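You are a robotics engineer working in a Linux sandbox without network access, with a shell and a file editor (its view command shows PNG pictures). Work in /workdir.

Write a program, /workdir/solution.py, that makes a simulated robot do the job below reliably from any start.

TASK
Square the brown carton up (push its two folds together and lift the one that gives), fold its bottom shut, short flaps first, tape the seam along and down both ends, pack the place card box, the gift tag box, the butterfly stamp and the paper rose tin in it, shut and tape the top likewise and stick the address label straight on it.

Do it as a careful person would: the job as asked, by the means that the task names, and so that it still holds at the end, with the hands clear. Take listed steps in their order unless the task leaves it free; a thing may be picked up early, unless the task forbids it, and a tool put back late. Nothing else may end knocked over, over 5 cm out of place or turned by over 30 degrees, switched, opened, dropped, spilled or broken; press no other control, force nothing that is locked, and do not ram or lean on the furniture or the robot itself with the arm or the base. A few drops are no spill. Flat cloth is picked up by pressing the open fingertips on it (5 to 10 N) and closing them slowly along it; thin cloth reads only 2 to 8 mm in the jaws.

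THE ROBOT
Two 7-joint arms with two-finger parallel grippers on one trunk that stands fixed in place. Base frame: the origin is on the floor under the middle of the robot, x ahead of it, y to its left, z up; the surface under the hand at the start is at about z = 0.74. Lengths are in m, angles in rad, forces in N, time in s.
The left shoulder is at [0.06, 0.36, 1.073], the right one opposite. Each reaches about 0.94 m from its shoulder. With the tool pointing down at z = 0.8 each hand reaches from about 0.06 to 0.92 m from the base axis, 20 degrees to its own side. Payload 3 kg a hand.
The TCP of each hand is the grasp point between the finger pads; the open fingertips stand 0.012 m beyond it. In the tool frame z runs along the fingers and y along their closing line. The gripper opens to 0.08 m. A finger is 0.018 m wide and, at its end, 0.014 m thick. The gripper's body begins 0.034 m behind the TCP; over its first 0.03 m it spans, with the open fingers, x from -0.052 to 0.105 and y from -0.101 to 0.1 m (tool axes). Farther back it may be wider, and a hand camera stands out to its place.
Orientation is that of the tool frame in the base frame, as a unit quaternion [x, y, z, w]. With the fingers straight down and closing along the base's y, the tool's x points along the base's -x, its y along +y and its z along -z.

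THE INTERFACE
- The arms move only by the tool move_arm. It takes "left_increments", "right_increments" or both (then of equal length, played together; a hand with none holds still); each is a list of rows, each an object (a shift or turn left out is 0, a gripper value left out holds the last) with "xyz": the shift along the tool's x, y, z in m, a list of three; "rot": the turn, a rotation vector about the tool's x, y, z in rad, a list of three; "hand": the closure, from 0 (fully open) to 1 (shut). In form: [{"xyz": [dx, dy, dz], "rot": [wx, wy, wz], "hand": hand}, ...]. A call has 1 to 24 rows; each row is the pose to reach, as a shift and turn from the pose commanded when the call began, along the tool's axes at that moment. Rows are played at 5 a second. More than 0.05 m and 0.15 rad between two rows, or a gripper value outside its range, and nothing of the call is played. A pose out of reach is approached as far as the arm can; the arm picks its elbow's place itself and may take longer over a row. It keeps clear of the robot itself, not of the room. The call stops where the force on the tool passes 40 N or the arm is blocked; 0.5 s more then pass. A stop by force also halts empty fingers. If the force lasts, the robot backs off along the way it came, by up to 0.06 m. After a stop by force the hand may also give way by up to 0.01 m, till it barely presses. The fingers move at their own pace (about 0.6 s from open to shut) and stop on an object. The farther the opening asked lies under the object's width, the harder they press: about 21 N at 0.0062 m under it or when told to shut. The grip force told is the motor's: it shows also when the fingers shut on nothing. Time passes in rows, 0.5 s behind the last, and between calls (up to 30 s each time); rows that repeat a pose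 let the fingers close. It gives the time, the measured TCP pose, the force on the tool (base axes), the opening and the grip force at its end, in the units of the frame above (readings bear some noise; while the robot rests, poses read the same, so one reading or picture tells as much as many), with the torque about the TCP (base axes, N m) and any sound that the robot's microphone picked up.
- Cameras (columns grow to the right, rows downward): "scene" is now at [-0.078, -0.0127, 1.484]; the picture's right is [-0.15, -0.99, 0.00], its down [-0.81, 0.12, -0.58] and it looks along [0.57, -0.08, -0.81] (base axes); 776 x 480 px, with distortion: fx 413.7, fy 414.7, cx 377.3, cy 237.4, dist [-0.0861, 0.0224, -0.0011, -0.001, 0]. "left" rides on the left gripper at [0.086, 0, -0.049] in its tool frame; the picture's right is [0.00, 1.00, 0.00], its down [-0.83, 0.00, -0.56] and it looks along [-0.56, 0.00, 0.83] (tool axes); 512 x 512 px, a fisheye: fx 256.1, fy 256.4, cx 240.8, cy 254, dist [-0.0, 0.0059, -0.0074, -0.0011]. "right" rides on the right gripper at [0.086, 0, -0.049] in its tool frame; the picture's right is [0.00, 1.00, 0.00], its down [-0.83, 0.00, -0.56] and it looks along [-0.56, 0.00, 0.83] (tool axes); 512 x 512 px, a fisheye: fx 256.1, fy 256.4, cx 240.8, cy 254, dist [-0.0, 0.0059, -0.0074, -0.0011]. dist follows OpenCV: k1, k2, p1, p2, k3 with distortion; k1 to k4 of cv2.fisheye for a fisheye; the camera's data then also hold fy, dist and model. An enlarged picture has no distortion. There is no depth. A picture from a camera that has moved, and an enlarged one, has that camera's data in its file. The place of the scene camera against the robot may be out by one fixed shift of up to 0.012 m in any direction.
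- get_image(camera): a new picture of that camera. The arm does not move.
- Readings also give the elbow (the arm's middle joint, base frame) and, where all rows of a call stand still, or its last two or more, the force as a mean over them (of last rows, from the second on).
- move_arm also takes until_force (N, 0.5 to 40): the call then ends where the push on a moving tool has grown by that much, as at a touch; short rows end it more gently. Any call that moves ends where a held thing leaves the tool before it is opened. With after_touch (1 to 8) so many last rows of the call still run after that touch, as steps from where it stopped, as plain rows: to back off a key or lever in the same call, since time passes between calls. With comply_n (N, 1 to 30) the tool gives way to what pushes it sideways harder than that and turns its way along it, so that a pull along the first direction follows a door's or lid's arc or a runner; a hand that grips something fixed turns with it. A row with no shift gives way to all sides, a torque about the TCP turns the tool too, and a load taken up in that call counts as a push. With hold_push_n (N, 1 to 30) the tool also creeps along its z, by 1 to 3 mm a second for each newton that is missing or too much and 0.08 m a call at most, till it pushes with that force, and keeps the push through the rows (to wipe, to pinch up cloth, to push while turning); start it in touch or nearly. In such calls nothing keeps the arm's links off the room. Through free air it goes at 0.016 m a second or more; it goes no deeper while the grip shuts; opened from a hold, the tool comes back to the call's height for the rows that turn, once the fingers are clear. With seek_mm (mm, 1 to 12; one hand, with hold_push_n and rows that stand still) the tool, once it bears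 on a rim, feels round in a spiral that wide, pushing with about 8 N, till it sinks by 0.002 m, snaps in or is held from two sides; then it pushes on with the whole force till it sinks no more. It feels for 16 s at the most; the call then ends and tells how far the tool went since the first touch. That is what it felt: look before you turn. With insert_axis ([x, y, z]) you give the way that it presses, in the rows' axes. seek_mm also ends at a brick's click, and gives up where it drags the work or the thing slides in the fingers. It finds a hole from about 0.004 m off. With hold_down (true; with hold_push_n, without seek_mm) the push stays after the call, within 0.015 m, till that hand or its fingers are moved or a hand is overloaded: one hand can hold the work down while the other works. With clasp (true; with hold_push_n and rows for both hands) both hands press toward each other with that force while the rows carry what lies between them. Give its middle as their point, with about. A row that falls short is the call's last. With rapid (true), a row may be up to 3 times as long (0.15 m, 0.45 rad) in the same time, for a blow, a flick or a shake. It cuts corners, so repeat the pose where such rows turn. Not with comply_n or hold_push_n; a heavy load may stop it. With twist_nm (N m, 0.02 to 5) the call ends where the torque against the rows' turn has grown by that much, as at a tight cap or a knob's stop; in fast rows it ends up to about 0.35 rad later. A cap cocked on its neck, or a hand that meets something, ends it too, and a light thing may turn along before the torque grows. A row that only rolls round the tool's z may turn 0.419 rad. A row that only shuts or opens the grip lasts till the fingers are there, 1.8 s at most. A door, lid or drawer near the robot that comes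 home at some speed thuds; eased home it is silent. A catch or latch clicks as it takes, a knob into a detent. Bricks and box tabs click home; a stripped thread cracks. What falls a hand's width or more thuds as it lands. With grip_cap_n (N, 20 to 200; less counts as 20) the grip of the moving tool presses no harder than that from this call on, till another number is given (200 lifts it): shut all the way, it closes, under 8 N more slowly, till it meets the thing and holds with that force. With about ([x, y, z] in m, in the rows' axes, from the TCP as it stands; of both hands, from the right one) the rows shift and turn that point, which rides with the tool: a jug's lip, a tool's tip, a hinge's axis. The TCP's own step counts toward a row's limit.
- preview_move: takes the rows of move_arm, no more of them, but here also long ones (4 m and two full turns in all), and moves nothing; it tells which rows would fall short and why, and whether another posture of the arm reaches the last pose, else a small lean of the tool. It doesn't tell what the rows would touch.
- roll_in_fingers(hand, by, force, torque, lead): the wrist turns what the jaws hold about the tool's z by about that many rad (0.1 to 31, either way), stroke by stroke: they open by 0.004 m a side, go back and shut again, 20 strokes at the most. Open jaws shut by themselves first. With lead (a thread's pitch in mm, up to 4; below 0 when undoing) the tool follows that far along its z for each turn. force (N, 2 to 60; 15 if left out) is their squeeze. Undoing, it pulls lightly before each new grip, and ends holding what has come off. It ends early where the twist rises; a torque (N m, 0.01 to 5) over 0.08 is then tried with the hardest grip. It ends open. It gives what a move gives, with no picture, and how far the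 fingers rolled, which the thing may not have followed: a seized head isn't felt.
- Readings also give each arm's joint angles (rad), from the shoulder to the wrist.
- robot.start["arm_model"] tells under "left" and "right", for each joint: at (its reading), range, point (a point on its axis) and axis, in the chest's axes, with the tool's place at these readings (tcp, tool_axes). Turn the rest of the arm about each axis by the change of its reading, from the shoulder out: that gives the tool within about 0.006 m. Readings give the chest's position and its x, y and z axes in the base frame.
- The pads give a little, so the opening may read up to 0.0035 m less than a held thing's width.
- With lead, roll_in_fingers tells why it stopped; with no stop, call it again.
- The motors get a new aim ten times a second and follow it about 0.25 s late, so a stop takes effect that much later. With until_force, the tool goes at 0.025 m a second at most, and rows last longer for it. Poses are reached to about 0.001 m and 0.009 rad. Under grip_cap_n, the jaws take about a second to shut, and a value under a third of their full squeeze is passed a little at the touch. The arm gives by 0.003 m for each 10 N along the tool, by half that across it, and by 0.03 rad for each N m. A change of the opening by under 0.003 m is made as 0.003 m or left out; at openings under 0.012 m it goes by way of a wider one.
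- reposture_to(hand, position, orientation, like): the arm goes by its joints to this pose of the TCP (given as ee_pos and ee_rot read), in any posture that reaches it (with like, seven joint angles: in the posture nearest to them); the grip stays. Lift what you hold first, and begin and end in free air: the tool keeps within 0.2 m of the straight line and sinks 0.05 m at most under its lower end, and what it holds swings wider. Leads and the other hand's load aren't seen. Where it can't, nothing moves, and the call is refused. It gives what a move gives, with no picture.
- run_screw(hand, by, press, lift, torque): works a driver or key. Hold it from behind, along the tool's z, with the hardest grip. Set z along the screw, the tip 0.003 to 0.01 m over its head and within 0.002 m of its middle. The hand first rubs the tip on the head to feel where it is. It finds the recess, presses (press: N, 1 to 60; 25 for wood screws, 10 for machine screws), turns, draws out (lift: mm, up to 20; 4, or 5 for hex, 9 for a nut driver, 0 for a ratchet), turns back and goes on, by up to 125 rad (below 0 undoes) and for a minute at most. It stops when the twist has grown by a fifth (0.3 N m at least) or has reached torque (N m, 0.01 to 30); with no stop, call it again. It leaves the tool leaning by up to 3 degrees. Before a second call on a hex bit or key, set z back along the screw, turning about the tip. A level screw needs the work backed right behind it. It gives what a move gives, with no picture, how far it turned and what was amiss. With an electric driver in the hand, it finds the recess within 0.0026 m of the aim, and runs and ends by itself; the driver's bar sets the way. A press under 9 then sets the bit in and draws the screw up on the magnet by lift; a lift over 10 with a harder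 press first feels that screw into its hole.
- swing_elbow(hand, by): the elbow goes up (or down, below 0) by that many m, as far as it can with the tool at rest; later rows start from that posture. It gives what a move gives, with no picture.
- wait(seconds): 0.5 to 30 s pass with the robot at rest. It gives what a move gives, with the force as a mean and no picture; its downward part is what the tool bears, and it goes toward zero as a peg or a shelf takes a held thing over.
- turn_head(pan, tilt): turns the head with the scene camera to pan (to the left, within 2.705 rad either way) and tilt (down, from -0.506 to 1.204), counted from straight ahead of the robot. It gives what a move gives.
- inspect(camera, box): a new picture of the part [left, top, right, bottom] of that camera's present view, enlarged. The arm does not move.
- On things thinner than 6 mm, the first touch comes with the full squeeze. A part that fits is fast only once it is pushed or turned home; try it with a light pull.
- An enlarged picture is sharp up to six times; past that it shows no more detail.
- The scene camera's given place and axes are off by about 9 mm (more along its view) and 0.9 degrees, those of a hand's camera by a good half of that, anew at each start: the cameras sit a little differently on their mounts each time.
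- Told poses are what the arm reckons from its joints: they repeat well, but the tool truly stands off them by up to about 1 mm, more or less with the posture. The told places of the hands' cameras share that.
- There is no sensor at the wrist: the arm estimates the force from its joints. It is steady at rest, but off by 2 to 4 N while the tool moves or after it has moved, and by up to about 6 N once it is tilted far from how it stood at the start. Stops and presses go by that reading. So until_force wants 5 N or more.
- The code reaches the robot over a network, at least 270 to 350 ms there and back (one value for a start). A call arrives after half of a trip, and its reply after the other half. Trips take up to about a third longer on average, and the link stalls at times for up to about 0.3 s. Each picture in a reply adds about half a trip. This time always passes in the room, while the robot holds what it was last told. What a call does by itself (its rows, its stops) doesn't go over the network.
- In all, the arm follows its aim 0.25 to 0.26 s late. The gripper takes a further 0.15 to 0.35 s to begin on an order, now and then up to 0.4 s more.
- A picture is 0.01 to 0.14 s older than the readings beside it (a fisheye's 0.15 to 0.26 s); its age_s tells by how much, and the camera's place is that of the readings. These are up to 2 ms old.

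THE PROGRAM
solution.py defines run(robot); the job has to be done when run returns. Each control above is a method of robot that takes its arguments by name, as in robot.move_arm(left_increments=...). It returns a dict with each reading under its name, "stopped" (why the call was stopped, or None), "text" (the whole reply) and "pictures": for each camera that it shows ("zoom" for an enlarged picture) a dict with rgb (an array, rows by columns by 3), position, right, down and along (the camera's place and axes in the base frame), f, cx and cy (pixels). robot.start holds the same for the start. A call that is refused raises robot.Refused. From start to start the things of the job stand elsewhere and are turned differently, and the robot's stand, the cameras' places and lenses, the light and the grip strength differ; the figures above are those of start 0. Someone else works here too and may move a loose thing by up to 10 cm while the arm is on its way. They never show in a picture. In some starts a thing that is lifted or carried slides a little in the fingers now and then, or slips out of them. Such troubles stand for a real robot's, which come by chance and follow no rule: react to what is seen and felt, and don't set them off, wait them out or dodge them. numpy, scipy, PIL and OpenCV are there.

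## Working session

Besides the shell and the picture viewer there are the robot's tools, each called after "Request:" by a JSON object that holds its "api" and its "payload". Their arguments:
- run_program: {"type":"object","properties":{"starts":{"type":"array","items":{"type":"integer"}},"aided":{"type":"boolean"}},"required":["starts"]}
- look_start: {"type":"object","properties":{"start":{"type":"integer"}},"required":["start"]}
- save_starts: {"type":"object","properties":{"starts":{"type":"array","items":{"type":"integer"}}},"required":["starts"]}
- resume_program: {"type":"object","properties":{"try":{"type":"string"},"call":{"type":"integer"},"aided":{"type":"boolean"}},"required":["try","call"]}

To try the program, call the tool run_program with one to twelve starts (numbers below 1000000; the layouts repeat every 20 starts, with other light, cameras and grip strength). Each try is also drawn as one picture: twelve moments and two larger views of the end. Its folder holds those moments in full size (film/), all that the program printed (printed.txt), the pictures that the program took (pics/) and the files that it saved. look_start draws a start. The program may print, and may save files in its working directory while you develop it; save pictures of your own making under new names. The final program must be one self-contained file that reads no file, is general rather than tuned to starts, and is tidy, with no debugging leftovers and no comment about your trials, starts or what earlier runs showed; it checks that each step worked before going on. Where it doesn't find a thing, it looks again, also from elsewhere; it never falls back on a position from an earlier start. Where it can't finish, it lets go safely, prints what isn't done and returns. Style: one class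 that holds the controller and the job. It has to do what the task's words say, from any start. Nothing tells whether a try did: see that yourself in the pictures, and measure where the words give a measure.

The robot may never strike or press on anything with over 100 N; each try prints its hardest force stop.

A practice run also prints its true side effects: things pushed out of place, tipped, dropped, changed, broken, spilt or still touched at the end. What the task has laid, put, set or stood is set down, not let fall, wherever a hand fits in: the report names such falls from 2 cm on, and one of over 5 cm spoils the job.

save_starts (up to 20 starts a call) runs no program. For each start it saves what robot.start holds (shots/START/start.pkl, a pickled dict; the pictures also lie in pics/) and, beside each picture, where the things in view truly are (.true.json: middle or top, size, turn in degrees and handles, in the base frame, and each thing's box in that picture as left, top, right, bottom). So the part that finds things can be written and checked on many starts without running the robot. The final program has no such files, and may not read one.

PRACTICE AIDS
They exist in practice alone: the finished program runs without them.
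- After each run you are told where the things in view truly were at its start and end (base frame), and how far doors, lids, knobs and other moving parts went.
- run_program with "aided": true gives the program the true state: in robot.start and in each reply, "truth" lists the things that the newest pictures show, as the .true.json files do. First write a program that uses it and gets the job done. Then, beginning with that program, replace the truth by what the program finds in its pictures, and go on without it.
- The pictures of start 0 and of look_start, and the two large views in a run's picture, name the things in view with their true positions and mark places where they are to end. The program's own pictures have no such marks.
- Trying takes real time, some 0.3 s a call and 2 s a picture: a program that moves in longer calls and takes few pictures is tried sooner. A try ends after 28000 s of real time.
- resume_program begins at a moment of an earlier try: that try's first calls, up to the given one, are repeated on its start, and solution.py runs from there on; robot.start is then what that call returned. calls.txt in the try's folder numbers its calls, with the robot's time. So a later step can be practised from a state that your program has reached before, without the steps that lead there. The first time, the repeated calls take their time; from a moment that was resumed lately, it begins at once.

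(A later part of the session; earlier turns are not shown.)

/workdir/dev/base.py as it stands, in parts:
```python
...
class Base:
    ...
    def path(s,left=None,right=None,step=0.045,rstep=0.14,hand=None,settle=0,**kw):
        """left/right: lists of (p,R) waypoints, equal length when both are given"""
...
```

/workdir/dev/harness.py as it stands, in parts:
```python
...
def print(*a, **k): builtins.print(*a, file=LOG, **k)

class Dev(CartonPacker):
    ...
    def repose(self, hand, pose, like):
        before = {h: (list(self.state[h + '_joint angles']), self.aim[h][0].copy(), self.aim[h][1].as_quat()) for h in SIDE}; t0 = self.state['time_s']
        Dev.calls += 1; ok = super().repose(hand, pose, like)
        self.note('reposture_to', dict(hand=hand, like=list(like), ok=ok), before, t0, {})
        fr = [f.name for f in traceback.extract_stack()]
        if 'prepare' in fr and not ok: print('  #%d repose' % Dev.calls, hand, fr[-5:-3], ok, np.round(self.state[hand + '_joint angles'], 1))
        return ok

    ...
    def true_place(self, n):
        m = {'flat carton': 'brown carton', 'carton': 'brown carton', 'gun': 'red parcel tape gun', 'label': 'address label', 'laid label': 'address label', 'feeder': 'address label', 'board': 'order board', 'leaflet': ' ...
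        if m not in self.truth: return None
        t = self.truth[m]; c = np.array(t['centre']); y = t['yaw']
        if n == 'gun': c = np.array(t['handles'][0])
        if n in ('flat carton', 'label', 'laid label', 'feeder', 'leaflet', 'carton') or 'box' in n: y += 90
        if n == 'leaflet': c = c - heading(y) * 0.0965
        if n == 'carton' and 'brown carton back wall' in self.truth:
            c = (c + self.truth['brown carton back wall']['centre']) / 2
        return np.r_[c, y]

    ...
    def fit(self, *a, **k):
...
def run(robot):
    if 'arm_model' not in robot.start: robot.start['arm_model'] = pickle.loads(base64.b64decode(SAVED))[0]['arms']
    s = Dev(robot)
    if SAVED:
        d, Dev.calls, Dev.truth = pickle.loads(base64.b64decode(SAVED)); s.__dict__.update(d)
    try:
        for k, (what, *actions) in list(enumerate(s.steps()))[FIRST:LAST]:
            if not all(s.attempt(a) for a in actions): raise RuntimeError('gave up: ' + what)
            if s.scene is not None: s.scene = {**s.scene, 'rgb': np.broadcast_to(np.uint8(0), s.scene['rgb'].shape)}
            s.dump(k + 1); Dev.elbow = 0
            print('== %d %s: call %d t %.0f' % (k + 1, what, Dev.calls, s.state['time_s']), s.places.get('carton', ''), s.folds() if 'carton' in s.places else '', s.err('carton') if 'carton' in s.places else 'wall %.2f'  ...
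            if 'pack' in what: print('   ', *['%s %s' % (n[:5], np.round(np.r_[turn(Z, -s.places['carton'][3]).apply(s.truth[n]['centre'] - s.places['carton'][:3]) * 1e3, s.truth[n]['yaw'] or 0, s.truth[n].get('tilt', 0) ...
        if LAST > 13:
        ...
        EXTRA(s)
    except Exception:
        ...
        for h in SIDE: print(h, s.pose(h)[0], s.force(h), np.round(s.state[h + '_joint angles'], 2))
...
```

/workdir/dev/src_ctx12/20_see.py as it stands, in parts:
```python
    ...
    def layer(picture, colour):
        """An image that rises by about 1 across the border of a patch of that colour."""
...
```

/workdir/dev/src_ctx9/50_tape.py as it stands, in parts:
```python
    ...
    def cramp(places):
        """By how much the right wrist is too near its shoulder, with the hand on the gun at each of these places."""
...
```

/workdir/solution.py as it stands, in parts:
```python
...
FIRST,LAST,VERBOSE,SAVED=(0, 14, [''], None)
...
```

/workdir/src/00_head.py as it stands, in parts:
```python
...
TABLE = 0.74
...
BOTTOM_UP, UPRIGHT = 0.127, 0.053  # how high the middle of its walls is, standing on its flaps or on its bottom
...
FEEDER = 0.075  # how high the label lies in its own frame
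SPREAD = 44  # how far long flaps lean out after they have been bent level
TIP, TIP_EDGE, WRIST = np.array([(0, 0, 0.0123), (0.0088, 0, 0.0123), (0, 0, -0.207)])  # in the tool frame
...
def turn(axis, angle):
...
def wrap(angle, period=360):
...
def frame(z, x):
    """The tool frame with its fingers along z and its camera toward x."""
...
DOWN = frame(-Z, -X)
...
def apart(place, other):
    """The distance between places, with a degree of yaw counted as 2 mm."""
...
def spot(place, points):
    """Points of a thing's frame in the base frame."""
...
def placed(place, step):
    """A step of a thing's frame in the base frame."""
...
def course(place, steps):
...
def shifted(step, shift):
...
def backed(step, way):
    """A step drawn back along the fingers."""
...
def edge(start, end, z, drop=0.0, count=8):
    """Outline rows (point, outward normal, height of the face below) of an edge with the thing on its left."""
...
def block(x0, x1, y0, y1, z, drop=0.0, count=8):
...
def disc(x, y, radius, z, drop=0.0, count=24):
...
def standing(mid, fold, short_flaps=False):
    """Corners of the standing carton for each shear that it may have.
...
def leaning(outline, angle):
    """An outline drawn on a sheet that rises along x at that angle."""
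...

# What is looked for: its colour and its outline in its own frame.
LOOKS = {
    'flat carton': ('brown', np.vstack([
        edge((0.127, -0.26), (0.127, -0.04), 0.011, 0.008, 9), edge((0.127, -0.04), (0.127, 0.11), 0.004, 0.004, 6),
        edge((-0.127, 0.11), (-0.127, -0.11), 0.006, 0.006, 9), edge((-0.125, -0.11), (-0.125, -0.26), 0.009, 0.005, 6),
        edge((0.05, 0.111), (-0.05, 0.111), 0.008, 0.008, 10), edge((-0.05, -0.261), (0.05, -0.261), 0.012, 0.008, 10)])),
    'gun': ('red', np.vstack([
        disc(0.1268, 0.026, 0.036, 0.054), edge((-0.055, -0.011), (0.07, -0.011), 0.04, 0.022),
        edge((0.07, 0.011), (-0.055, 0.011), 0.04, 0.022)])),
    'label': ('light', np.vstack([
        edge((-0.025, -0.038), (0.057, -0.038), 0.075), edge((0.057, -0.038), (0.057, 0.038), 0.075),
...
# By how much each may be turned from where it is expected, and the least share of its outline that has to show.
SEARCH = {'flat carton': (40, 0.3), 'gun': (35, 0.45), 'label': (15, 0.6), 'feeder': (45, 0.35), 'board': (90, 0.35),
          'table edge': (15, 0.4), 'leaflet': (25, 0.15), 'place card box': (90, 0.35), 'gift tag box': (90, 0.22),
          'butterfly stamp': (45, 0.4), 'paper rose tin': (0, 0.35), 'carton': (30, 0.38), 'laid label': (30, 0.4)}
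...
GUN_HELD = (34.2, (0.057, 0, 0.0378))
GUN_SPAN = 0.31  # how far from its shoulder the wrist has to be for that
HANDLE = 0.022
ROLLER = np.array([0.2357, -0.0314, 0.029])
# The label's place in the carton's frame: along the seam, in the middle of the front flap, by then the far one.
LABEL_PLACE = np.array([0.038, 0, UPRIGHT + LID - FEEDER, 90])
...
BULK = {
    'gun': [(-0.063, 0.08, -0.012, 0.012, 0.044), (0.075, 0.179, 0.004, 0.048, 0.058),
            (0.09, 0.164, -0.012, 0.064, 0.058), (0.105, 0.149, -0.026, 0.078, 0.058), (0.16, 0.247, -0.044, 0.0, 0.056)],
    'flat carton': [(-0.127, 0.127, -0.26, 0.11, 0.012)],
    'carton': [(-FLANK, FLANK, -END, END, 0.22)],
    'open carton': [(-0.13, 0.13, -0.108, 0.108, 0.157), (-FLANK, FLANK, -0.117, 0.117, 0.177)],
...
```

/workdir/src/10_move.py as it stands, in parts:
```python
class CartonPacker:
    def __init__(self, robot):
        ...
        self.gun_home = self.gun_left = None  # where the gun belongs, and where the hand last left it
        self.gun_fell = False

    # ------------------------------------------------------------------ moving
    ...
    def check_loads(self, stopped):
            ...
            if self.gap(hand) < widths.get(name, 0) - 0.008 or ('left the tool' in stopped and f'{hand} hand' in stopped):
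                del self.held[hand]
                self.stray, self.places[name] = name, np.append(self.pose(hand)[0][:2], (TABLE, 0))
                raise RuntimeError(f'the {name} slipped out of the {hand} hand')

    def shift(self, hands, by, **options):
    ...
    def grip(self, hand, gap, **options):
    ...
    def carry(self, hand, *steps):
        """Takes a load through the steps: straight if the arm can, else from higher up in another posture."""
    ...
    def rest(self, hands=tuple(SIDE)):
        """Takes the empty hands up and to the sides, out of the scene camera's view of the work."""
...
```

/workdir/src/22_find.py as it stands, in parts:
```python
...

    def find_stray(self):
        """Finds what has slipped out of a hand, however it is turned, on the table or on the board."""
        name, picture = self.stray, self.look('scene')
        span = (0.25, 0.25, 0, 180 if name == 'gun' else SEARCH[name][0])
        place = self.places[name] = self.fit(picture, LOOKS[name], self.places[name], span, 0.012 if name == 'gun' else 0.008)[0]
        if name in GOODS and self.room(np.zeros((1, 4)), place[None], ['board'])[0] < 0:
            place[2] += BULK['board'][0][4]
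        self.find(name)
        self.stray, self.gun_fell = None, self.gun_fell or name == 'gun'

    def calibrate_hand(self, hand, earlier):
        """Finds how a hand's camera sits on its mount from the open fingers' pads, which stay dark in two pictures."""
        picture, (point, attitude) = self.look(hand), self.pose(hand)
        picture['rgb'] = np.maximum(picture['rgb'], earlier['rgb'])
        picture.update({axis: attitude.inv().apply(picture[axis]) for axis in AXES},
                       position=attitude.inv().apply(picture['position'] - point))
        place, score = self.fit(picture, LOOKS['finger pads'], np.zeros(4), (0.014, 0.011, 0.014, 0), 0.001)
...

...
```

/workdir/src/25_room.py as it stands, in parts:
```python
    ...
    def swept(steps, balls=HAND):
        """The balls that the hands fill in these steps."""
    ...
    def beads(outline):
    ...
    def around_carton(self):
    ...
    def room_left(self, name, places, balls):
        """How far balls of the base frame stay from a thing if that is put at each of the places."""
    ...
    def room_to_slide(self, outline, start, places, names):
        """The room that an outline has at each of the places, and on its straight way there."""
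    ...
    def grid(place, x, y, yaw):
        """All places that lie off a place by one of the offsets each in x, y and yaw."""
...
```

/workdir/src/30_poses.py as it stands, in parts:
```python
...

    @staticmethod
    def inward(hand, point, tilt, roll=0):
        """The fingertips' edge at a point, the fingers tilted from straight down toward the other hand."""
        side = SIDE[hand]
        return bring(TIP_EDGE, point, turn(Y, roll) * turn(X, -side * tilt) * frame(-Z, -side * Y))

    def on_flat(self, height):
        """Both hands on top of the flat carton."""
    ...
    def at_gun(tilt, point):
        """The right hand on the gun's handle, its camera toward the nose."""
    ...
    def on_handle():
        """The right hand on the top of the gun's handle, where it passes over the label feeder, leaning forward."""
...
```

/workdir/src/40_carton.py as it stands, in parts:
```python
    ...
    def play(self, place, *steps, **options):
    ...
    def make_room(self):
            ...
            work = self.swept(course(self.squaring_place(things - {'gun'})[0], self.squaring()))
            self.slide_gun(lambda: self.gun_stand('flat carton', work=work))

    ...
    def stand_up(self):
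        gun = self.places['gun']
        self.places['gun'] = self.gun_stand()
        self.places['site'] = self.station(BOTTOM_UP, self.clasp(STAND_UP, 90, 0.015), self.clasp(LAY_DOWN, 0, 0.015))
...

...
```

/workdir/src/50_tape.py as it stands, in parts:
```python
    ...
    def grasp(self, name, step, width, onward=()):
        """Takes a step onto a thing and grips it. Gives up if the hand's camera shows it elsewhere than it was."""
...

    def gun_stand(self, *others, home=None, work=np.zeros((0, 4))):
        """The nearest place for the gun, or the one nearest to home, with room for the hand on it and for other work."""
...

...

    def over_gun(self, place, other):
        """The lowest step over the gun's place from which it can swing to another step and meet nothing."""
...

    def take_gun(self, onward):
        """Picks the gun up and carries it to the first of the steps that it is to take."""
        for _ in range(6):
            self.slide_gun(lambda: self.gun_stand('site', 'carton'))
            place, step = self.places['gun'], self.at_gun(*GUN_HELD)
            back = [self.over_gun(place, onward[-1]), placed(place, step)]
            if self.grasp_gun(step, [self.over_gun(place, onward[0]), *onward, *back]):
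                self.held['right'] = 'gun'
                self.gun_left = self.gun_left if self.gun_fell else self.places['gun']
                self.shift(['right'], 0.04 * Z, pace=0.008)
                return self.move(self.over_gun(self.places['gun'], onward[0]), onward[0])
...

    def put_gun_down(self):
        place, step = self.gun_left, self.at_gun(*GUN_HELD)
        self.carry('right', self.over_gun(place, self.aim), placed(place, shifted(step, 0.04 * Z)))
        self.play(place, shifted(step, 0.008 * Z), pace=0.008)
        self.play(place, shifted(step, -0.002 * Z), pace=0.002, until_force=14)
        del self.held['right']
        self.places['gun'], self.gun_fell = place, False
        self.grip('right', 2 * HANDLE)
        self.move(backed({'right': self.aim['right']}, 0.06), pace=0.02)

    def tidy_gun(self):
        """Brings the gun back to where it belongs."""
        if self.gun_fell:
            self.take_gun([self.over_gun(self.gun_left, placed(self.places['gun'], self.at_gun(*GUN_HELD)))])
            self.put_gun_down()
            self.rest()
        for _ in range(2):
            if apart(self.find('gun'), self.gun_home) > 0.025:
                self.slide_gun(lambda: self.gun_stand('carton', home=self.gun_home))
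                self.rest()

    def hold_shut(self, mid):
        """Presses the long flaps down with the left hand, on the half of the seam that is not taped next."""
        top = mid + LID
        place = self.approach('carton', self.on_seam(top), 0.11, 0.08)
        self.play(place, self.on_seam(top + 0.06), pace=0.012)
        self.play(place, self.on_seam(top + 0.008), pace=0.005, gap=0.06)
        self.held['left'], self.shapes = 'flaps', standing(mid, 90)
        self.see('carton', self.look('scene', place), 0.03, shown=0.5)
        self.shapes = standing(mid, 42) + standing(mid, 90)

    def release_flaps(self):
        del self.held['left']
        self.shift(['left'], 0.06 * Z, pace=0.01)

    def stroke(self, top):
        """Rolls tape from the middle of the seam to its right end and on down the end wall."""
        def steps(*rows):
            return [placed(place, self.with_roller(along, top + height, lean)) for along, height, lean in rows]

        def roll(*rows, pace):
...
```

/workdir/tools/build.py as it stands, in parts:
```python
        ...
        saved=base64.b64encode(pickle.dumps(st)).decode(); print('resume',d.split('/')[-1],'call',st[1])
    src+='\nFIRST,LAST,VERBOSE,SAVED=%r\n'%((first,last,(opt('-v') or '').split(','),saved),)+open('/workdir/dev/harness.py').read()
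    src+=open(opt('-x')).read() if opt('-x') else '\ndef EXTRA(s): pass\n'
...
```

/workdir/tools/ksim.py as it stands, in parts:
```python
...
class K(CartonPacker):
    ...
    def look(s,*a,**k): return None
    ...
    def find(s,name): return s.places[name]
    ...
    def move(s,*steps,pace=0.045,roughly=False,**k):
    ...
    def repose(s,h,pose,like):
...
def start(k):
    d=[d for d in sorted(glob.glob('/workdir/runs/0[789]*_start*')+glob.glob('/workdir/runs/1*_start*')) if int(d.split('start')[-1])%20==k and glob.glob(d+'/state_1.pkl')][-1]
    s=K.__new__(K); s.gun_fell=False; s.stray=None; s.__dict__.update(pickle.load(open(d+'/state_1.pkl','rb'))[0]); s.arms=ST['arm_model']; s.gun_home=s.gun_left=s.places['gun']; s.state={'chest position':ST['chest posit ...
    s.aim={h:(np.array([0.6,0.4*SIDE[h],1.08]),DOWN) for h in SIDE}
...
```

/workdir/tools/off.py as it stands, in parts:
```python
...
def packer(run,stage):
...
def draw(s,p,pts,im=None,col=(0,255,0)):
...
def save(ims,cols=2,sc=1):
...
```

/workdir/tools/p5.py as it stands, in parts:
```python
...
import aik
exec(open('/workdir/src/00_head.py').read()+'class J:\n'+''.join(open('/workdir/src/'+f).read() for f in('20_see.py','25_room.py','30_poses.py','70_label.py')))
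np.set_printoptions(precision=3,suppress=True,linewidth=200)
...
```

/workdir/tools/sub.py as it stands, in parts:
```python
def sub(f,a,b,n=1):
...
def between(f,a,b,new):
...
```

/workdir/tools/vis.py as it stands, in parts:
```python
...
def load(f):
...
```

View /tmp/m.png

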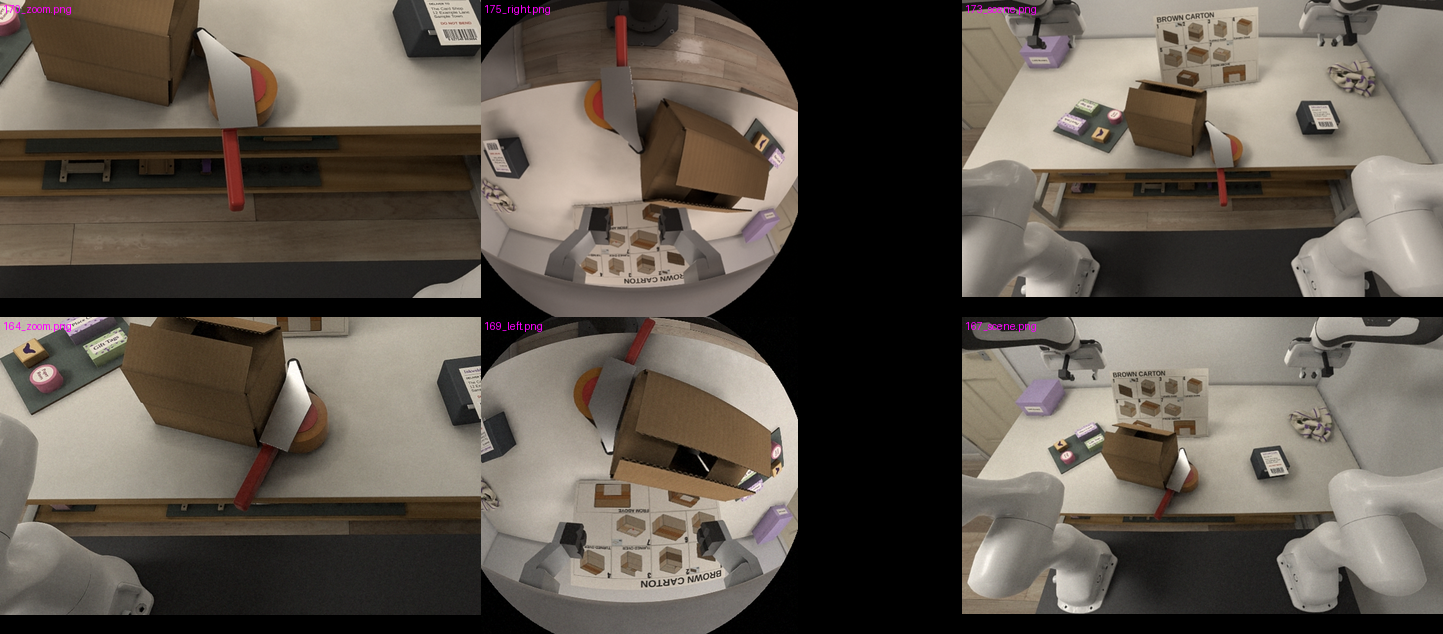

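```bash
cd /workdir; python3 - <<'E'
exec(open('/workdir/tools/sub.py').read())
sub('00_head.py','''    'gun': ('red', np.vstack([
        disc(0.1268, 0.026, 0.036, 0.054), edge((-0.055, -0.011), (0.07, -0.011), 0.04, 0.022),
        edge((0.07, 0.011), (-0.055, 0.011), 0.04, 0.022)])),
''','''    'gun': ('red', np.vstack([HANDLE_OUTLINE, disc(0.1268, 0.026, 0.036, 0.054)])),
    'upturned gun': ('red', np.vstack([HANDLE_OUTLINE, disc(0.1268, -0.026, 0.036, 0.053, count=36)[22:33]])),
''')
sub('00_head.py','''# What is looked for:''','''HANDLE_OUTLINE = np.vstack([edge((-0.055, -0.011), (0.07, -0.011), 0.04, 0.022), edge((0.07, 0.011), (-0.055, 0.011), 0.04, 0.022),
                            edge((-0.0615, 0.008), (-0.0615, -0.008), 0.039, 0.02, 3)])
# What is looked for:''')
sub('00_head.py',"'gun': (35, 0.45), ","'gun': (35, 0.45), 'upturned gun': (35, 0.45), ")
sub('00_head.py','''ROLLER = np.array([0.2357, -0.0314, 0.029])
''','''ROLLER, NOSE, BUTT = np.array([(0.2357, -0.0314, 0.029), (0.247, 0, 0), (-0.045, 0, 0.031)])
''')
sub('30_poses.py','''    @staticmethod
    def at_goods(''','''    @staticmethod
    def at_butt(facing, angle=0):
        """The right hand on the butt of a gun that is raised about its nose, the camera toward that (1) or away (-1)."""
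        return {'right': (NOSE + turn(Y, angle).apply(BUTT - NOSE), frame(-Z, X) if facing > 0 else turn(Y, 18) * DOWN)}

    @staticmethod
    def at_goods(''')
sub('10_move.py','''        self.gun_fell = False
''','''        self.lowering = None  # the steps that lay the gun down when it hangs from the hand
''')
sub('10_move.py','''                self.stray, self.places[name] = name,''','''                self.stray, self.places[name] = name,''')
between('22_find.py','''    def find_stray(self):''','''    def calibrate_hand(''','''    def find_stray(self):
        """Finds what has slipped out of a hand, however it is turned, on the table or on the board."""
        picture, gun = self.look('scene'), self.stray == 'gun'
        span, step = (0.25, 0.25, 0, 180 if gun else SEARCH[self.stray][0]), 0.012 if gun else 0.008
        fits = {name: self.fit(picture, LOOKS[name], self.places[self.stray], span, step)
                for name in LOOKS if name.endswith(self.stray)}
        name = max(fits, key=lambda name: fits[name][1])
        place = self.places[name] = fits[name][0]
        if not gun and self.room(np.zeros((1, 4)), place[None], ['board'])[0] < 0:
            place[2] += BULK['board'][0][4]
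        self.find(name)
        if gun and (name != 'gun' or apart(self.places['gun'], self.gun_left) > 0.06):
            self.retrieve_gun(name)
        self.stray = None

''')
between('50_tape.py','''    def gun_stand(''','''    def over_gun(''','''    def gun_stand(self, steps, *others, home=None, work=np.zeros((0, 4))):
        """The nearest place for the gun, or the one nearest to home, with room for steps on it and for other work."""
        gun, things = self.places['gun'], {*self.around_carton(), *others} - {'gun'}
        places = self.grid(gun, np.arange(-26, 27) * 0.005, np.arange(-16, 17) * 0.005, np.arange(-2, 3) * 6)
        outline = np.vstack([block(*part[:4], 0, count=3) for part in BULK['gun']])
        room = np.min([self.room_to_slide(outline, gun, places, things), self.room(self.swept(steps), places, things),
                       self.room(self.beads(disc(0, 0, 0.02, 0)), places, ['table edge']),
                       self.room_left('gun', places, work)], axis=0)
        way = apart(places, gun)
        strain = 0.05 * way + self.cramp(steps, places, GUN_SPAN) / 4
        merit = np.minimum(room, 0.012) - (strain if home is None else apart(places, home) / 5)
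        return gun if merit[way.argmin()] > merit.max() - 0.004 else places[merit.argmax()]

    def grasp_gun(self, step, onward):
        gripped = self.grasp('gun', step, HANDLE, onward)
        if gripped and self.gun_left is not None and apart(self.places['gun'], self.gun_left) > 0.025:
            self.gun_home = self.places['gun']  # someone else has put it there
        return gripped

    def slide_gun(self, choose):
        """Slides the gun over the table to the place that choose gives, unless it is there."""
        for _ in range(6):
            goal, step = choose(), self.on_handle()
            if apart(goal, self.places['gun']) == 0:
                return
            if self.grasp_gun(step, [placed(goal, step)]):
                self.play(goal, step, pace=0.006)
                self.grip('right', 2 * HANDLE)
                self.places['gun'] = self.gun_left = goal
                self.shift(['right'], 0.03 * Z)
                return
        raise RuntimeError('the gun could not be moved')

''')
sub('50_tape.py',"if gripped and self.gun_left is not None and apart","if gripped and apart")
sub('50_tape.py','''            self.slide_gun(lambda: self.gun_stand('site', 'carton'))
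            place, step = self.places['gun'], self.at_gun(*GUN_HELD)
''','''            self.slide_gun(lambda: self.gun_stand([step], 'site', 'carton'))
            place = self.places['gun']
''')
sub('50_tape.py','''        """Picks the gun up and carries it to the first of the steps that it is to take."""
''','''        """Picks the gun up and carries it to the first of the steps that it is to take."""
        step = self.at_gun(*GUN_HELD)
''')
sub('50_tape.py','''                self.held['right'] = 'gun'
                self.gun_left = self.gun_left if self.gun_fell else self.places['gun']
''','''                self.held['right'], self.gun_left = 'gun', self.places['gun']
''')
between('50_tape.py','''    def put_gun_down(''','''    def hold_shut(''','''    def put_gun_down(self):
        place, step = self.gun_left, self.at_gun(*GUN_HELD)
        if self.lowering:
            self.carry('right', shifted(self.lowering[0], 0.12 * Z), shifted(self.lowering[0], 0.02 * Z))
            self.move(shifted(self.lowering[0], -0.015 * Z), pace=0.003, until_force=7)
            self.move(*self.lowering[1:], pace=0.012)
        else:
            self.carry('right', self.over_gun(place, self.aim), placed(place, shifted(step, 0.04 * Z)))
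            self.play(place, shifted(step, 0.008 * Z), pace=0.008)
            self.play(place, shifted(step, -0.002 * Z), pace=0.002, until_force=14)
        del self.held['right']
        self.places['gun'], self.lowering = place, None
        self.grip('right', 2 * HANDLE)
        self.move(backed({'right': self.aim['right']}, 0.06), pace=0.02)

    def retrieve_gun(self, name):
        """Lifts the fallen gun by its butt, so that it hangs nose down, and lays it right side up near its stand."""
        def plan(facing):
            step = self.at_butt(facing)
            arc = [self.at_butt(facing if name == 'gun' else -facing, angle) for angle in range(90, -1, -6)]
            self.places['gun'] = self.gun_left
            goal = self.gun_stand(arc[::3], 'carton')
            merit = sum(min(self.room(self.swept([end]), there[None], things)[0], 0.01) - self.cramp([end], there[None], 0.3)[0]
                        for end, there in ((step, place), (arc[-1], goal)))
            return merit, facing, step, goal, course(goal, arc)

        things = {*self.around_carton(), 'carton'} - {'gun'}
        for _ in range(4):
            place = self.places[name]
            _, _, step, goal, arc = max(plan(1), plan(-1))
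            self.places[name] = place
            lifted, over = placed(place, shifted(step, 0.38 * Z)), shifted(arc[0], 0.12 * Z)
            way = [lifted, *self.swivel(lifted, over), over]
            if self.grasp(name, step, HANDLE, way + arc):
                self.held['right'], self.gun_left, self.lowering = 'gun', goal, arc
                self.shift(['right'], 0.38 * Z, pace=0.012)
                self.move(*way[1:], pace=0.02)
                self.put_gun_down()
                self.rest()
                return self.find('gun')
        raise RuntimeError('the fallen gun could not be gripped')

    @staticmethod
    def swivel(start, end):
        """Steps between two of the right hand, which points down, that turn it the way round that its wrist allows."""
        (point, attitude), (goal, _) = start['right'], end['right']
        first, last = (np.degrees(np.arctan2(*step['right'][1].apply(X)[1::-1])) for step in (start, end))
        angle = wrap(last - 280) - wrap(first - 280)
        return [{'right': (point + share * (goal - point), turn(Z, share * angle) * attitude)} for share in (0.33, 0.67)]

    def tidy_gun(self):
        """Brings the gun back to where it belongs."""
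        for _ in range(2):
            if apart(self.find('gun'), self.gun_home) > 0.025:
                self.slide_gun(lambda: self.gun_stand([self.on_handle()], 'carton', home=self.gun_home))
                self.rest()

''')
sub('40_carton.py',"self.gun_stand('flat carton', work=work)","self.gun_stand([self.at_gun(*GUN_HELD)], 'flat carton', work=work)")
sub('40_carton.py',"self.places['gun'] = self.gun_stand()","self.places['gun'] = self.gun_stand([self.at_gun(*GUN_HELD)])")
sub('10_move.py','''                del self.held[hand]
                self.stray, self.places[name] = name,''','''                del self.held[hand]
                self.stray, self.lowering, self.places[name] = name, None,''')
sub('22_find.py','''            self.retrieve_gun(name)
''','''            self.retrieve_gun(name)
        self.gun_left = self.places['gun'] if gun else self.gun_left
''')
sub('dev/harness.py',"'gun': 'red parcel tape gun', 'label': 'address label', 'laid","'gun': 'red parcel tape gun', 'upturned gun': 'red parcel tape gun', 'label': 'address label', 'laid")
sub('dev/harness.py',"if n == 'gun': c =","if 'gun' in n: c =")
sub('dev/harness.py',"d, Dev.calls, Dev.truth = pickle.loads(base64.b64decode(SAVED)); s.__dict__.update(d)","d, Dev.calls, Dev.truth = pickle.loads(base64.b64decode(SAVED)); s.wall = -0.8; s.__dict__.update(d)")
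sub('dev/harness.py',"Dev.calls += 1; ok = super().repose(hand, pose, like)","""Dev.calls += 1; rp = self.robot; me = self
        class Spy:
            Refused = rp.Refused
            def reposture_to(s, **k):
                try: return rp.reposture_to(**k)
                except rp.Refused as e: me.why = str(e); raise
        self.robot = Spy()
        try: ok = super().repose(hand, pose, like)
        finally: self.robot = rp""")
sub('dev/harness.py',"if 'prepare' in fr and not ok: print('  #%d repose' % Dev.calls, hand, fr[-5:-3], ok, np.round(self.state[hand + '_joint angles'], 1))","if not ok: print('  #%d repose' % Dev.calls, hand, fr[-4:-2], np.round(like, 1), self.why[:110])")
sub('tools/ksim.py',"s.gun_fell=False;","s.lowering=None;")
E
cat > dev/x31.py <<'E'

def EXTRA(s):
    s.stray = 'gun'; s.places['gun'] = np.array([0.45, -0.1, TABLE, 0]); s.shapes = standing(BOTTOM_UP, 42)
    s.rest(); s.find_stray(); print('END', s.places['gun'], s.truth['red parcel tape gun'])
E
sed -n 116,126p runs/081_start42/calls.txt | tr '\n' ';'; python3 tools/build.py 4 4 -r 081_start42 -x dev/x31.py -v S,retrieve_gun,put_gun_down,carry,P,Q
```

```text
116 286.8 s move_arm;117 287.1 s get_image;118 289.0 s move_arm;119 291.0 s move_arm;120 293.6 s move_arm;121 296.9 s reposture_to;122 302.1 s reposture_to;123 303.1 s move_arm;124 303.4 s get_image;125 304.9 s inspect;126 306.7 s move_arm;resume 081_start42 call 87
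```

Request:
{"api": "resume_program", "payload": {"try": "081_start42", "call": 123, "aided": true}}

```text
start 42: the program ran to its end; ended at 349 s after 24 calls; force stops 0; side effects: none; picture: runs/084_start42/film.png
truly, at the start (base frame, m): brown carton middle [0.574, 0.091, 0.742], turned -74.0 degrees; place card box middle [0.564, 0.462, 0.762], turned -24.0 degrees; brown carton inside top [0.531, 0.079, 0.818], turned -74.0 degrees; gift tag box middle [0.651, 0.426, 0.76], turned -24.0 degrees; butterfly stamp middle [0.511, 0.341, 0.759], turned -19.0 degrees; paper rose tin middle [0.597, 0.303, 0.762], turned -24.0 degrees; address label middle [0.543, -0.468, 0.815], turned -89.0 degrees; brown carton back bottom flap middle [0.53, -0.078, 0.751], turned to 0.0 degrees (shut 90.0, open 0.0); brown carton back wall middle [0.616, -0.053, 0.751], turned to 178.0 degrees (shut 90.0, open 0.0); brown carton front bottom flap middle [0.489, 0.066, 0.742], turned to 0.0 degrees (shut 90.0, open 0.0); brown carton left bottom flap middle [0.483, 0.101, 0.748], turned to 0.0 degrees (shut 90.0, open 0.0); brown carton left wall middle [0.565, 0.125, 0.748], turned to 2.0 degrees (shut 90.0, open 0.0); brown carton back top flap middle [0.701, -0.029, 0.751], turned to 0.0 degrees (shut 90.0, open 0.0); order board middle [0.582, 0.386, 0.743], turned -24.0 degrees; red parcel tape gun middle [0.572, -0.292, 0.769], turned -2.0 degrees; brown carton front top flap middle [0.66, 0.115, 0.742], turned to 0.0 degrees (shut 90.0, open 0.0)
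truly, at the end (base frame, m): brown carton middle [0.451, 0.112, 0.866], turned -105.0 degrees; place card box middle [0.564, 0.462, 0.762], turned -24.0 degrees; brown carton inside top [0.525, 0.092, 0.911], turned -105.0 degrees; gift tag box middle [0.651, 0.426, 0.76], turned -24.0 degrees; butterfly stamp middle [0.511, 0.341, 0.759], turned -19.0 degrees; paper rose tin middle [0.597, 0.303, 0.762], turned -24.0 degrees; address label middle [0.543, -0.468, 0.815], turned -89.0 degrees; red parcel tape gun middle [0.39, -0.101, 0.767], turned 2.0 degrees; brown carton right wall middle [0.494, -0.019, 0.866], turned to 87.4 degrees (shut 90.0, open 0.0); brown carton right top flap middle [0.494, -0.018, 0.782], turned to 1.4 degrees (shut 90.0, open 0.0); brown carton right bottom flap middle [0.505, 0.017, 0.913], turned to 90.0 degrees (shut 90.0, open 0.0); brown carton front top flap middle [0.451, 0.112, 0.778], turned to 0.5 degrees (shut 90.0, open 0.0); brown carton left bottom flap middle [0.542, 0.16, 0.912], turned to 91.4 degrees (shut 90.0, open 0.0); brown carton left wall middle [0.554, 0.196, 0.866], turned to 87.4 degrees (shut 90.0, open 0.0); brown carton front bottom flap middle [0.48, 0.104, 0.94], turned to 53.3 degrees (shut 90.0, open 0.0); order board middle [0.582, 0.386, 0.743], turned -24.0 degrees
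truly, parts that move: brown carton back bottom flap turns from 90 (shut) to 0 (open) degrees: 0 at the start, -1.4 to 90.3 on the way, 53.3 at the end; brown carton back wall turns from 90 (shut) to 0 (open) degrees: 178 at the start, 45.5 to 178 on the way, 92.6 at the end; brown carton front bottom flap turns from 90 (shut) to 0 (open) degrees: 0 at the start, -1.3 to 90.3 on the way, 53.3 at the end; brown carton left bottom flap turns from 90 (shut) to 0 (open) degrees: 0 at the start, 0 to 169.9 on the way, 91.4 at the end; brown carton left wall turns from 90 (shut) to 0 (open) degrees: 2 at the start, 2 to 134.5 on the way, 87.4 at the end; brown carton back top flap turns from 90 (shut) to 0 (open) degrees: 0 at the start, -0.3 to 1.2 on the way, 1.2 at the end; brown carton front top flap turns from 90 (shut) to 0 (open) degrees: 0 at the start, -0.1 to 0.7 on the way, 0.5 at the end; brown carton left top flap turns from 90 (shut) to 0 (open) degrees: 0 at the start, 0 to 0 on the way, 0 at the end
```

```bash
cd /workdir; cat runs/084_start42/log.txt | sed 's/  */ /g' | cut -c1-190 | head -24
```

```text
 #91 see upturned gun True score 0.82 moved [ 2.2 0. -0.1] err upturn -181.1 225.5 2.6
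 #92 STRAIN retrieve_gun right 9.00 -> 1.47 (best 1.54) [ 0.5 -0.6 0.4 2.7 0.2 1.1 -2.4]
 #94 see upturned gun True score 0.56 moved [10.3 -6.6 0.7] err upturn 11.3 -0.1 -0.8
 #96 STRAIN retrieve_gun right 1.72 -> 1.47 (best 1.48) [ 0.7 -0.6 0.1 2.7 0.1 1. -2.4]
 #98 see upturned gun True score 0.63 moved [-0.3 -0.6 -0.9] err upturn 10.9 -0.7 -1.7
 #101 see upturned gun False score 0.31 moved [0. 0. 0.] err upturn 10.9 -0.7 -1.7
 #104 STRAIN retrieve_gun right 2.70 -> 1.52 (best 1.53) [ 0.7 -0.6 0.2 2.7 0.1 1. -2.4]
 #106 see upturned gun True score 0.62 moved [-15.3 -0.3 0.8] err upturn -4.4 -1.0 -0.9
 #108 STRAIN retrieve_gun right 1.62 -> 1.62 (best 1.40) [ 0.7 -0.6 0.1 2.7 0.1 1. -2.4]
 #110 see upturned gun True score 0.54 moved [14.7 0. -0.7] err upturn 10.3 -1.0 -1.6
FAILED at call 110 RuntimeError('the fallen gun could not be gripped') ['EXTRA:1696', 'find_stray:626', 'retrieve_gun:1261']
left [0.6 0.4 1.08] [ 0.3 -0.6 0.5] [-1.59 0.56 1.7 2.05 -0.6 1.24 0.35]
right [ 0.246 -0.089 0.862] [-1. 1.5 0.9] [ 0.75 -0.17 0.25 2.95 0.12 0.37 -2.26]
```

```bash
cd /workdir; ls runs/084_start42/pics | grep png | tr '\n' ' '; cat > /tmp/h.py <<'E'
import sys; sys.path.insert(0,'/workdir/tools')
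exec(open('/workdir/tools/off.py').read())
s=packer('081_start42',4); s.dir='/workdir/runs/084_start42'
g=np.array([0.2985,-0.0865,0.74,2.0]); fs=sorted(glob.glob(s.dir+'/pics/*_right.png')); ims=[]
print(g)
for f in fs[-4:-2]:
    p=picture(s,f.split('/')[-1][:-4],'right'); pl,sc=s.fit(p,LOOKS['upturned gun'],g,(0.03,0.02,0,4),0.004); print(pl,sc)
    ims.append(draw(s,p,spot(pl,LOOKS['upturned gun'][1][:,:3])))
save(ims)
E
python3 /tmp/h.py
```

```text
159_scene.png 160_zoom.png 163_right.png 168_right.png 171_right.png 177_right.png 181_right.png 182_scene.png [ 0.298 -0.086  0.74   2.   ]
[ 0.307 -0.088  0.74   0.409] 0.628721910768808
[ 0.323 -0.086  0.74   4.122] 0.3678133671081179
```

View /tmp/m.png

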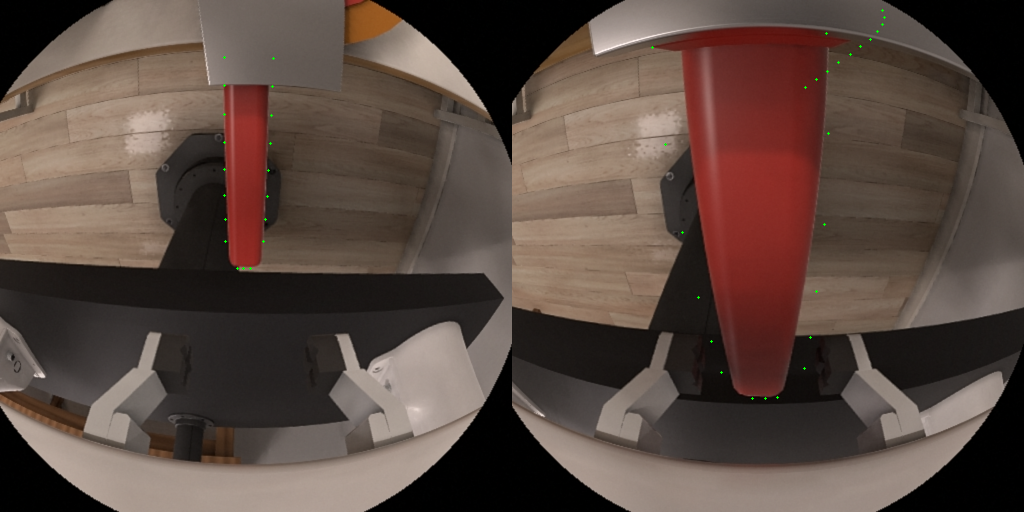

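```bash
cd /workdir; python3 - <<'E'
import pickle,glob
for f in ['runs/081_start42/look_find_stray_138.pkl']+glob.glob('runs/0[78]*/look_find_stray*'):
    t=pickle.load(open(f,'rb'))[2].get('red parcel tape gun'); print(f[5:16],t['centre'],t['handles'],t['yaw'],t['tilt'],t['foot_top_z'])
E
grep -a "red parcel" runs/079_start30/log.txt | tail -2 | cut -c1-200; ls runs/079_start30/pics/*true* 2>/dev/null | tail -1
```

```text
081_start42 [0.39, -0.101, 0.767] [[0.296, -0.087, 0.758]] 2.0 174 [0.721, 0.812]
083_start99 [0.481, -0.257, 0.769] [[0.386, -0.261, 0.769]] -8.0 0 [0.74, 0.798]
081_start42 [0.39, -0.101, 0.767] [[0.296, -0.087, 0.758]] 2.0 174 [0.721, 0.812]
081_start42 [0.571, -0.266, 0.808] [[0.478, -0.289, 0.808]] 3.0 0 [0.779, 0.837]
080_start35 [0.565, -0.329, 0.769] [[0.471, -0.34, 0.769]] -3.0 0 [0.74, 0.798]
079_start21 [0.477, -0.224, 0.769] [[0.383, -0.239, 0.769]] -1.0 0 [0.74, 0.798]
079_start30 [0.339, 0.069, 0.767] [[0.26, 0.122, 0.76]] -23.0 176 [0.725, 0.809]
079_start30 [0.412, -0.126, 0.808] [[0.317, -0.122, 0.808]] -13.0 0 [0.779, 0.838]
084_start42 [0.572, -0.292, 0.769] [[0.478, -0.306, 0.769]] -2.0 0 [0.74, 0.798]
080_start33 [0.336, -0.101, 0.769] [[0.298, -0.188, 0.769]] 56.0 0 [0.74, 0.798]
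079_start24 [0.571, -0.298, 0.769] [[0.482, -0.33, 0.769]] 9.0 0 [0.74, 0.798]
080_start31 [0.625, -0.315, 0.769] [[0.53, -0.317, 0.769]] -9.0 0 [0.74, 0.798]
```

```bash
cd /workdir; python3 - <<'E'
exec(open('/workdir/tools/sub.py').read())
between('00_head.py','''HANDLE_OUTLINE =''','''# What is looked for''','''def handle(end):
    """The outline of the gun's handle, from its butt to where it goes out of sight."""
    return np.vstack([edge((-0.055, -0.011), (end, -0.011), 0.04, 0.022), edge((end, 0.011), (-0.055, 0.011), 0.04, 0.022),
                      edge((-0.0615, 0.008), (-0.0615, -0.008), 0.039, 0.02, 3)])


''')
sub('00_head.py',"np.vstack([HANDLE_OUTLINE, disc(0.1268, 0.026, 0.036, 0.054)])","np.vstack([handle(0.07), disc(0.1268, 0.026, 0.036, 0.054)])")
sub('00_head.py',"np.vstack([HANDLE_OUTLINE, disc(0.1268, -0.026, 0.036, 0.053, count=36)[22:33]])),","""leaning(np.vstack([handle(0.04), disc(0.1268, -0.026, 0.036, 0.053, count=36)[22:33]]), 5.5)
                     - DROOP * np.eye(7)[2]),""")
sub('00_head.py',"SPREAD = 44","DROOP = 0.01  # how much lower the gun's handle is when the gun lies upside down\nSPREAD = 44")
sub('00_head.py',"(-0.045, 0, 0.031)","(-0.045, 0, 0.029)")
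sub('50_tape.py',"            step = self.at_butt(facing)\n","            step = shifted(self.at_butt(facing), -DROOP * Z * (name != 'gun'))\n")
E
python3 tools/build.py 4 4 -r 081_start42 -x dev/x31.py -v S,retrieve_gun,put_gun_down,carry,P,Q
```

```text
resume 081_start42 call 87
```

Request:
{"api": "resume_program", "payload": {"try": "081_start42", "call": 123, "aided": true}}

```text
start 42: the program ran to its end; ended at 351 s after 27 calls; force stops 0; side effects: none; picture: runs/085_start42/film.png
truly, at the start (base frame, m): brown carton middle [0.574, 0.091, 0.742], turned -74.0 degrees; place card box middle [0.564, 0.462, 0.762], turned -24.0 degrees; brown carton inside top [0.531, 0.079, 0.818], turned -74.0 degrees; gift tag box middle [0.651, 0.426, 0.76], turned -24.0 degrees; butterfly stamp middle [0.511, 0.341, 0.759], turned -19.0 degrees; paper rose tin middle [0.597, 0.303, 0.762], turned -24.0 degrees; address label middle [0.543, -0.468, 0.815], turned -89.0 degrees; brown carton back bottom flap middle [0.53, -0.078, 0.751], turned to 0.0 degrees (shut 90.0, open 0.0); brown carton back wall middle [0.616, -0.053, 0.751], turned to 178.0 degrees (shut 90.0, open 0.0); brown carton front bottom flap middle [0.489, 0.066, 0.742], turned to 0.0 degrees (shut 90.0, open 0.0); brown carton left bottom flap middle [0.483, 0.101, 0.748], turned to 0.0 degrees (shut 90.0, open 0.0); brown carton left wall middle [0.565, 0.125, 0.748], turned to 2.0 degrees (shut 90.0, open 0.0); brown carton back top flap middle [0.701, -0.029, 0.751], turned to 0.0 degrees (shut 90.0, open 0.0); order board middle [0.582, 0.386, 0.743], turned -24.0 degrees; red parcel tape gun middle [0.572, -0.292, 0.769], turned -2.0 degrees; brown carton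 front top flap middle [0.66, 0.115, 0.742], turned to 0.0 degrees (shut 90.0, open 0.0)
truly, at the end (base frame, m): brown carton middle [0.451, 0.112, 0.866], turned -105.0 degrees; place card box middle [0.564, 0.462, 0.762], turned -24.0 degrees; brown carton inside top [0.525, 0.092, 0.911], turned -105.0 degrees; gift tag box middle [0.651, 0.426, 0.76], turned -24.0 degrees; butterfly stamp middle [0.511, 0.341, 0.759], turned -19.0 degrees; paper rose tin middle [0.597, 0.303, 0.762], turned -24.0 degrees; address label middle [0.543, -0.468, 0.815], turned -89.0 degrees; red parcel tape gun middle [0.39, -0.101, 0.767], turned 2.0 degrees; brown carton right wall middle [0.494, -0.019, 0.866], turned to 87.4 degrees (shut 90.0, open 0.0); brown carton right top flap middle [0.494, -0.018, 0.782], turned to 1.4 degrees (shut 90.0, open 0.0); brown carton right bottom flap middle [0.505, 0.017, 0.913], turned to 90.0 degrees (shut 90.0, open 0.0); brown carton front top flap middle [0.451, 0.112, 0.778], turned to 0.5 degrees (shut 90.0, open 0.0); brown carton front bottom flap middle [0.48, 0.104, 0.94], turned to 53.3 degrees (shut 90.0, open 0.0); brown carton left bottom flap middle [0.542, 0.16, 0.912], turned to 91.4 degrees (shut 90.0, open 0.0); brown carton left wall middle [0.554, 0.196, 0.866], turned to 87.4 degrees (shut 90.0, open 0.0); order board middle [0.582, 0.386, 0.743], turned -24.0 degrees
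truly, parts that move: brown carton back bottom flap turns from 90 (shut) to 0 (open) degrees: 0 at the start, 0 to 53.3 on the way, 53.3 at the end; brown carton back wall turns from 90 (shut) to 0 (open) degrees: 178 at the start, 92.6 to 178 on the way, 92.6 at the end; brown carton front bottom flap turns from 90 (shut) to 0 (open) degrees: 0 at the start, 0 to 53.3 on the way, 53.3 at the end; brown carton left bottom flap turns from 90 (shut) to 0 (open) degrees: 0 at the start, 0 to 91.4 on the way, 91.4 at the end; brown carton left wall turns from 90 (shut) to 0 (open) degrees: 2 at the start, 2 to 87.4 on the way, 87.4 at the end; brown carton back top flap turns from 90 (shut) to 0 (open) degrees: 0 at the start, 0 to 0 on the way, 0 at the end; brown carton front top flap turns from 90 (shut) to 0 (open) degrees: 0 at the start, 0 to 0.5 on the way, 0.5 at the end; brown carton left top flap turns from 90 (shut) to 0 (open) degrees: 0 at the start, 0 to 0 on the way, 0 at the end
```

```bash
cd /workdir; cat runs/085_start42/log.txt | sed 's/  */ /g' | cut -c1-190 | head -30
```

```text
 #91 see upturned gun True score 0.93 moved [-0.3 -0.3 0.1] err upturn -175.7 224.1 3.4
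 #92 STRAIN retrieve_gun right 9.00 -> 1.32 (best 1.33) [-1. 1.2 2.1 2.6 -0.9 1.5 -1.5]
 #94 see upturned gun True score 0.64 moved [-2.2 -5.3 0. ] err upturn 4.1 -0.3 -0.6
 #97 see upturned gun True score 0.63 moved [22.8 1.6 -0.2] err upturn 26.9 1.3 -0.9
 #100 STRAIN retrieve_gun right 1.63 -> 1.26 (best 1.31) [-1. 1.2 2.1 2.6 -0.9 1.5 -1.5]
 #102 see upturned gun True score 0.76 moved [-25.2 -0.8 0.6] err upturn 1.7 0.5 -0.3
 #104 STRAIN retrieve_gun right 9.00 -> 1.59 (best 1.57) [-1. 1.3 2.1 2.6 -1. 1.6 -1.5]
 #106 see upturned gun True score 0.62 moved [ 1.9 -0.9 -0.3] err upturn 3.6 -0.4 -0.6
 #109 see upturned gun True score 0.63 moved [21.9 1.6 -0.1] err upturn 25.5 1.1 -0.8
 #111 STRAIN retrieve_gun right 1.30 -> 1.30 (best 1.27) [-1. 1.3 2.1 2.6 -1. 1.6 -1.5]
 #113 see upturned gun True score 0.68 moved [-24.1 -1.5 0.1] err upturn 1.4 -0.4 -0.6
FAILED at call 113 RuntimeError('the fallen gun could not be gripped') ['EXTRA:1702', 'find_stray:632', 'retrieve_gun:1267']
left [0.6 0.4 1.08] [ 1.7 -0.3 1.5] [-1.59 0.56 1.7 2.05 -0.6 1.24 0.35]
right [ 0.275 -0.088 0.85 ] [-0.3 -0.6 1.5] [-0.92 1.21 1.52 2.76 -1.46 1.22 -1.35]
```

```bash
cd /workdir; cat > /tmp/h.py <<'E'
import sys; sys.path.insert(0,'/workdir/tools')
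exec(open('/workdir/tools/off.py').read())
s=packer('081_start42',4); s.dir='/workdir/runs/085_start42'
g=np.array([0.298,-0.087,0.74,1.5]); fs=sorted(glob.glob(s.dir+'/pics/*_right.png')); ims=[]
p=picture(s,fs[1].split('/')[-1][:-4],'right'); o=LOOKS['upturned gun'][1]
print([ (dx,round(s.fit(p,LOOKS['upturned gun'],g+(dx,0,0,0),(0,0.003,0,1),0.002)[1],2)) for dx in (-0.01,-0.005,0,0.005,0.01,0.02,0.025)])
ims.append(draw(s,p,spot(g,o[:,:3]))); L=s.layer(p,'red'); ims.append(draw(s,p,spot(g,o[:,:3]-np.outer(o[:,6],Z)),np.uint8(np.dstack([L]*3)*200),(255,0,0)))
save(ims,2,0.8)
E
python3 /tmp/h.py
```

```text
[(-0.01, np.float64(0.49)), (-0.005, np.float64(0.45)), (0, np.float64(0.48)), (0.005, np.float64(0.5)), (0.01, np.float64(0.49)), (0.02, np.float64(0.54)), (0.025, np.float64(0.64))]
```

View /tmp/m.png

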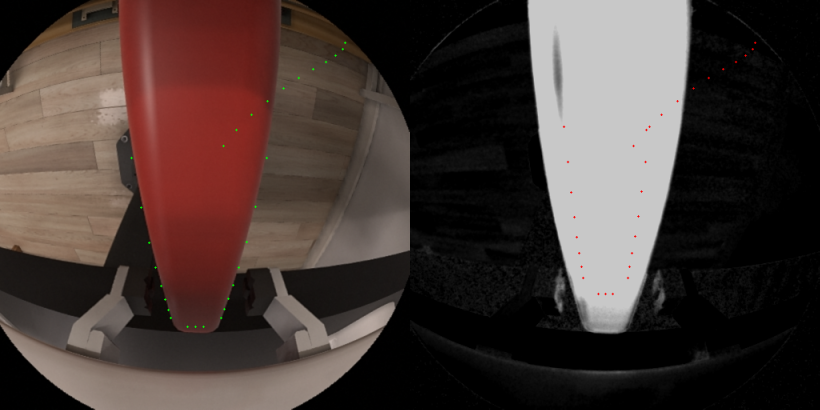

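```bash
cd /workdir; sed -i 's/edge((-0.0615, 0.008), (-0.0615, -0.008), 0.039, 0.02, 3)/edge((-0.0615, 0.008), (-0.0615, -0.008), 0.039, 0.02)/' src/00_head.py; python3 /tmp/h.py; python3 tools/build.py 4 4 -r 081_start42 -x dev/x31.py -v S,retrieve_gun,put_gun_down,carry,P,Q
```

```text
[(-0.01, np.float64(0.51)), (-0.005, np.float64(0.38)), (0, np.float64(0.41)), (0.005, np.float64(0.44)), (0.01, np.float64(0.42)), (0.02, np.float64(0.47)), (0.025, np.float64(0.55))]
resume 081_start42 call 87
```

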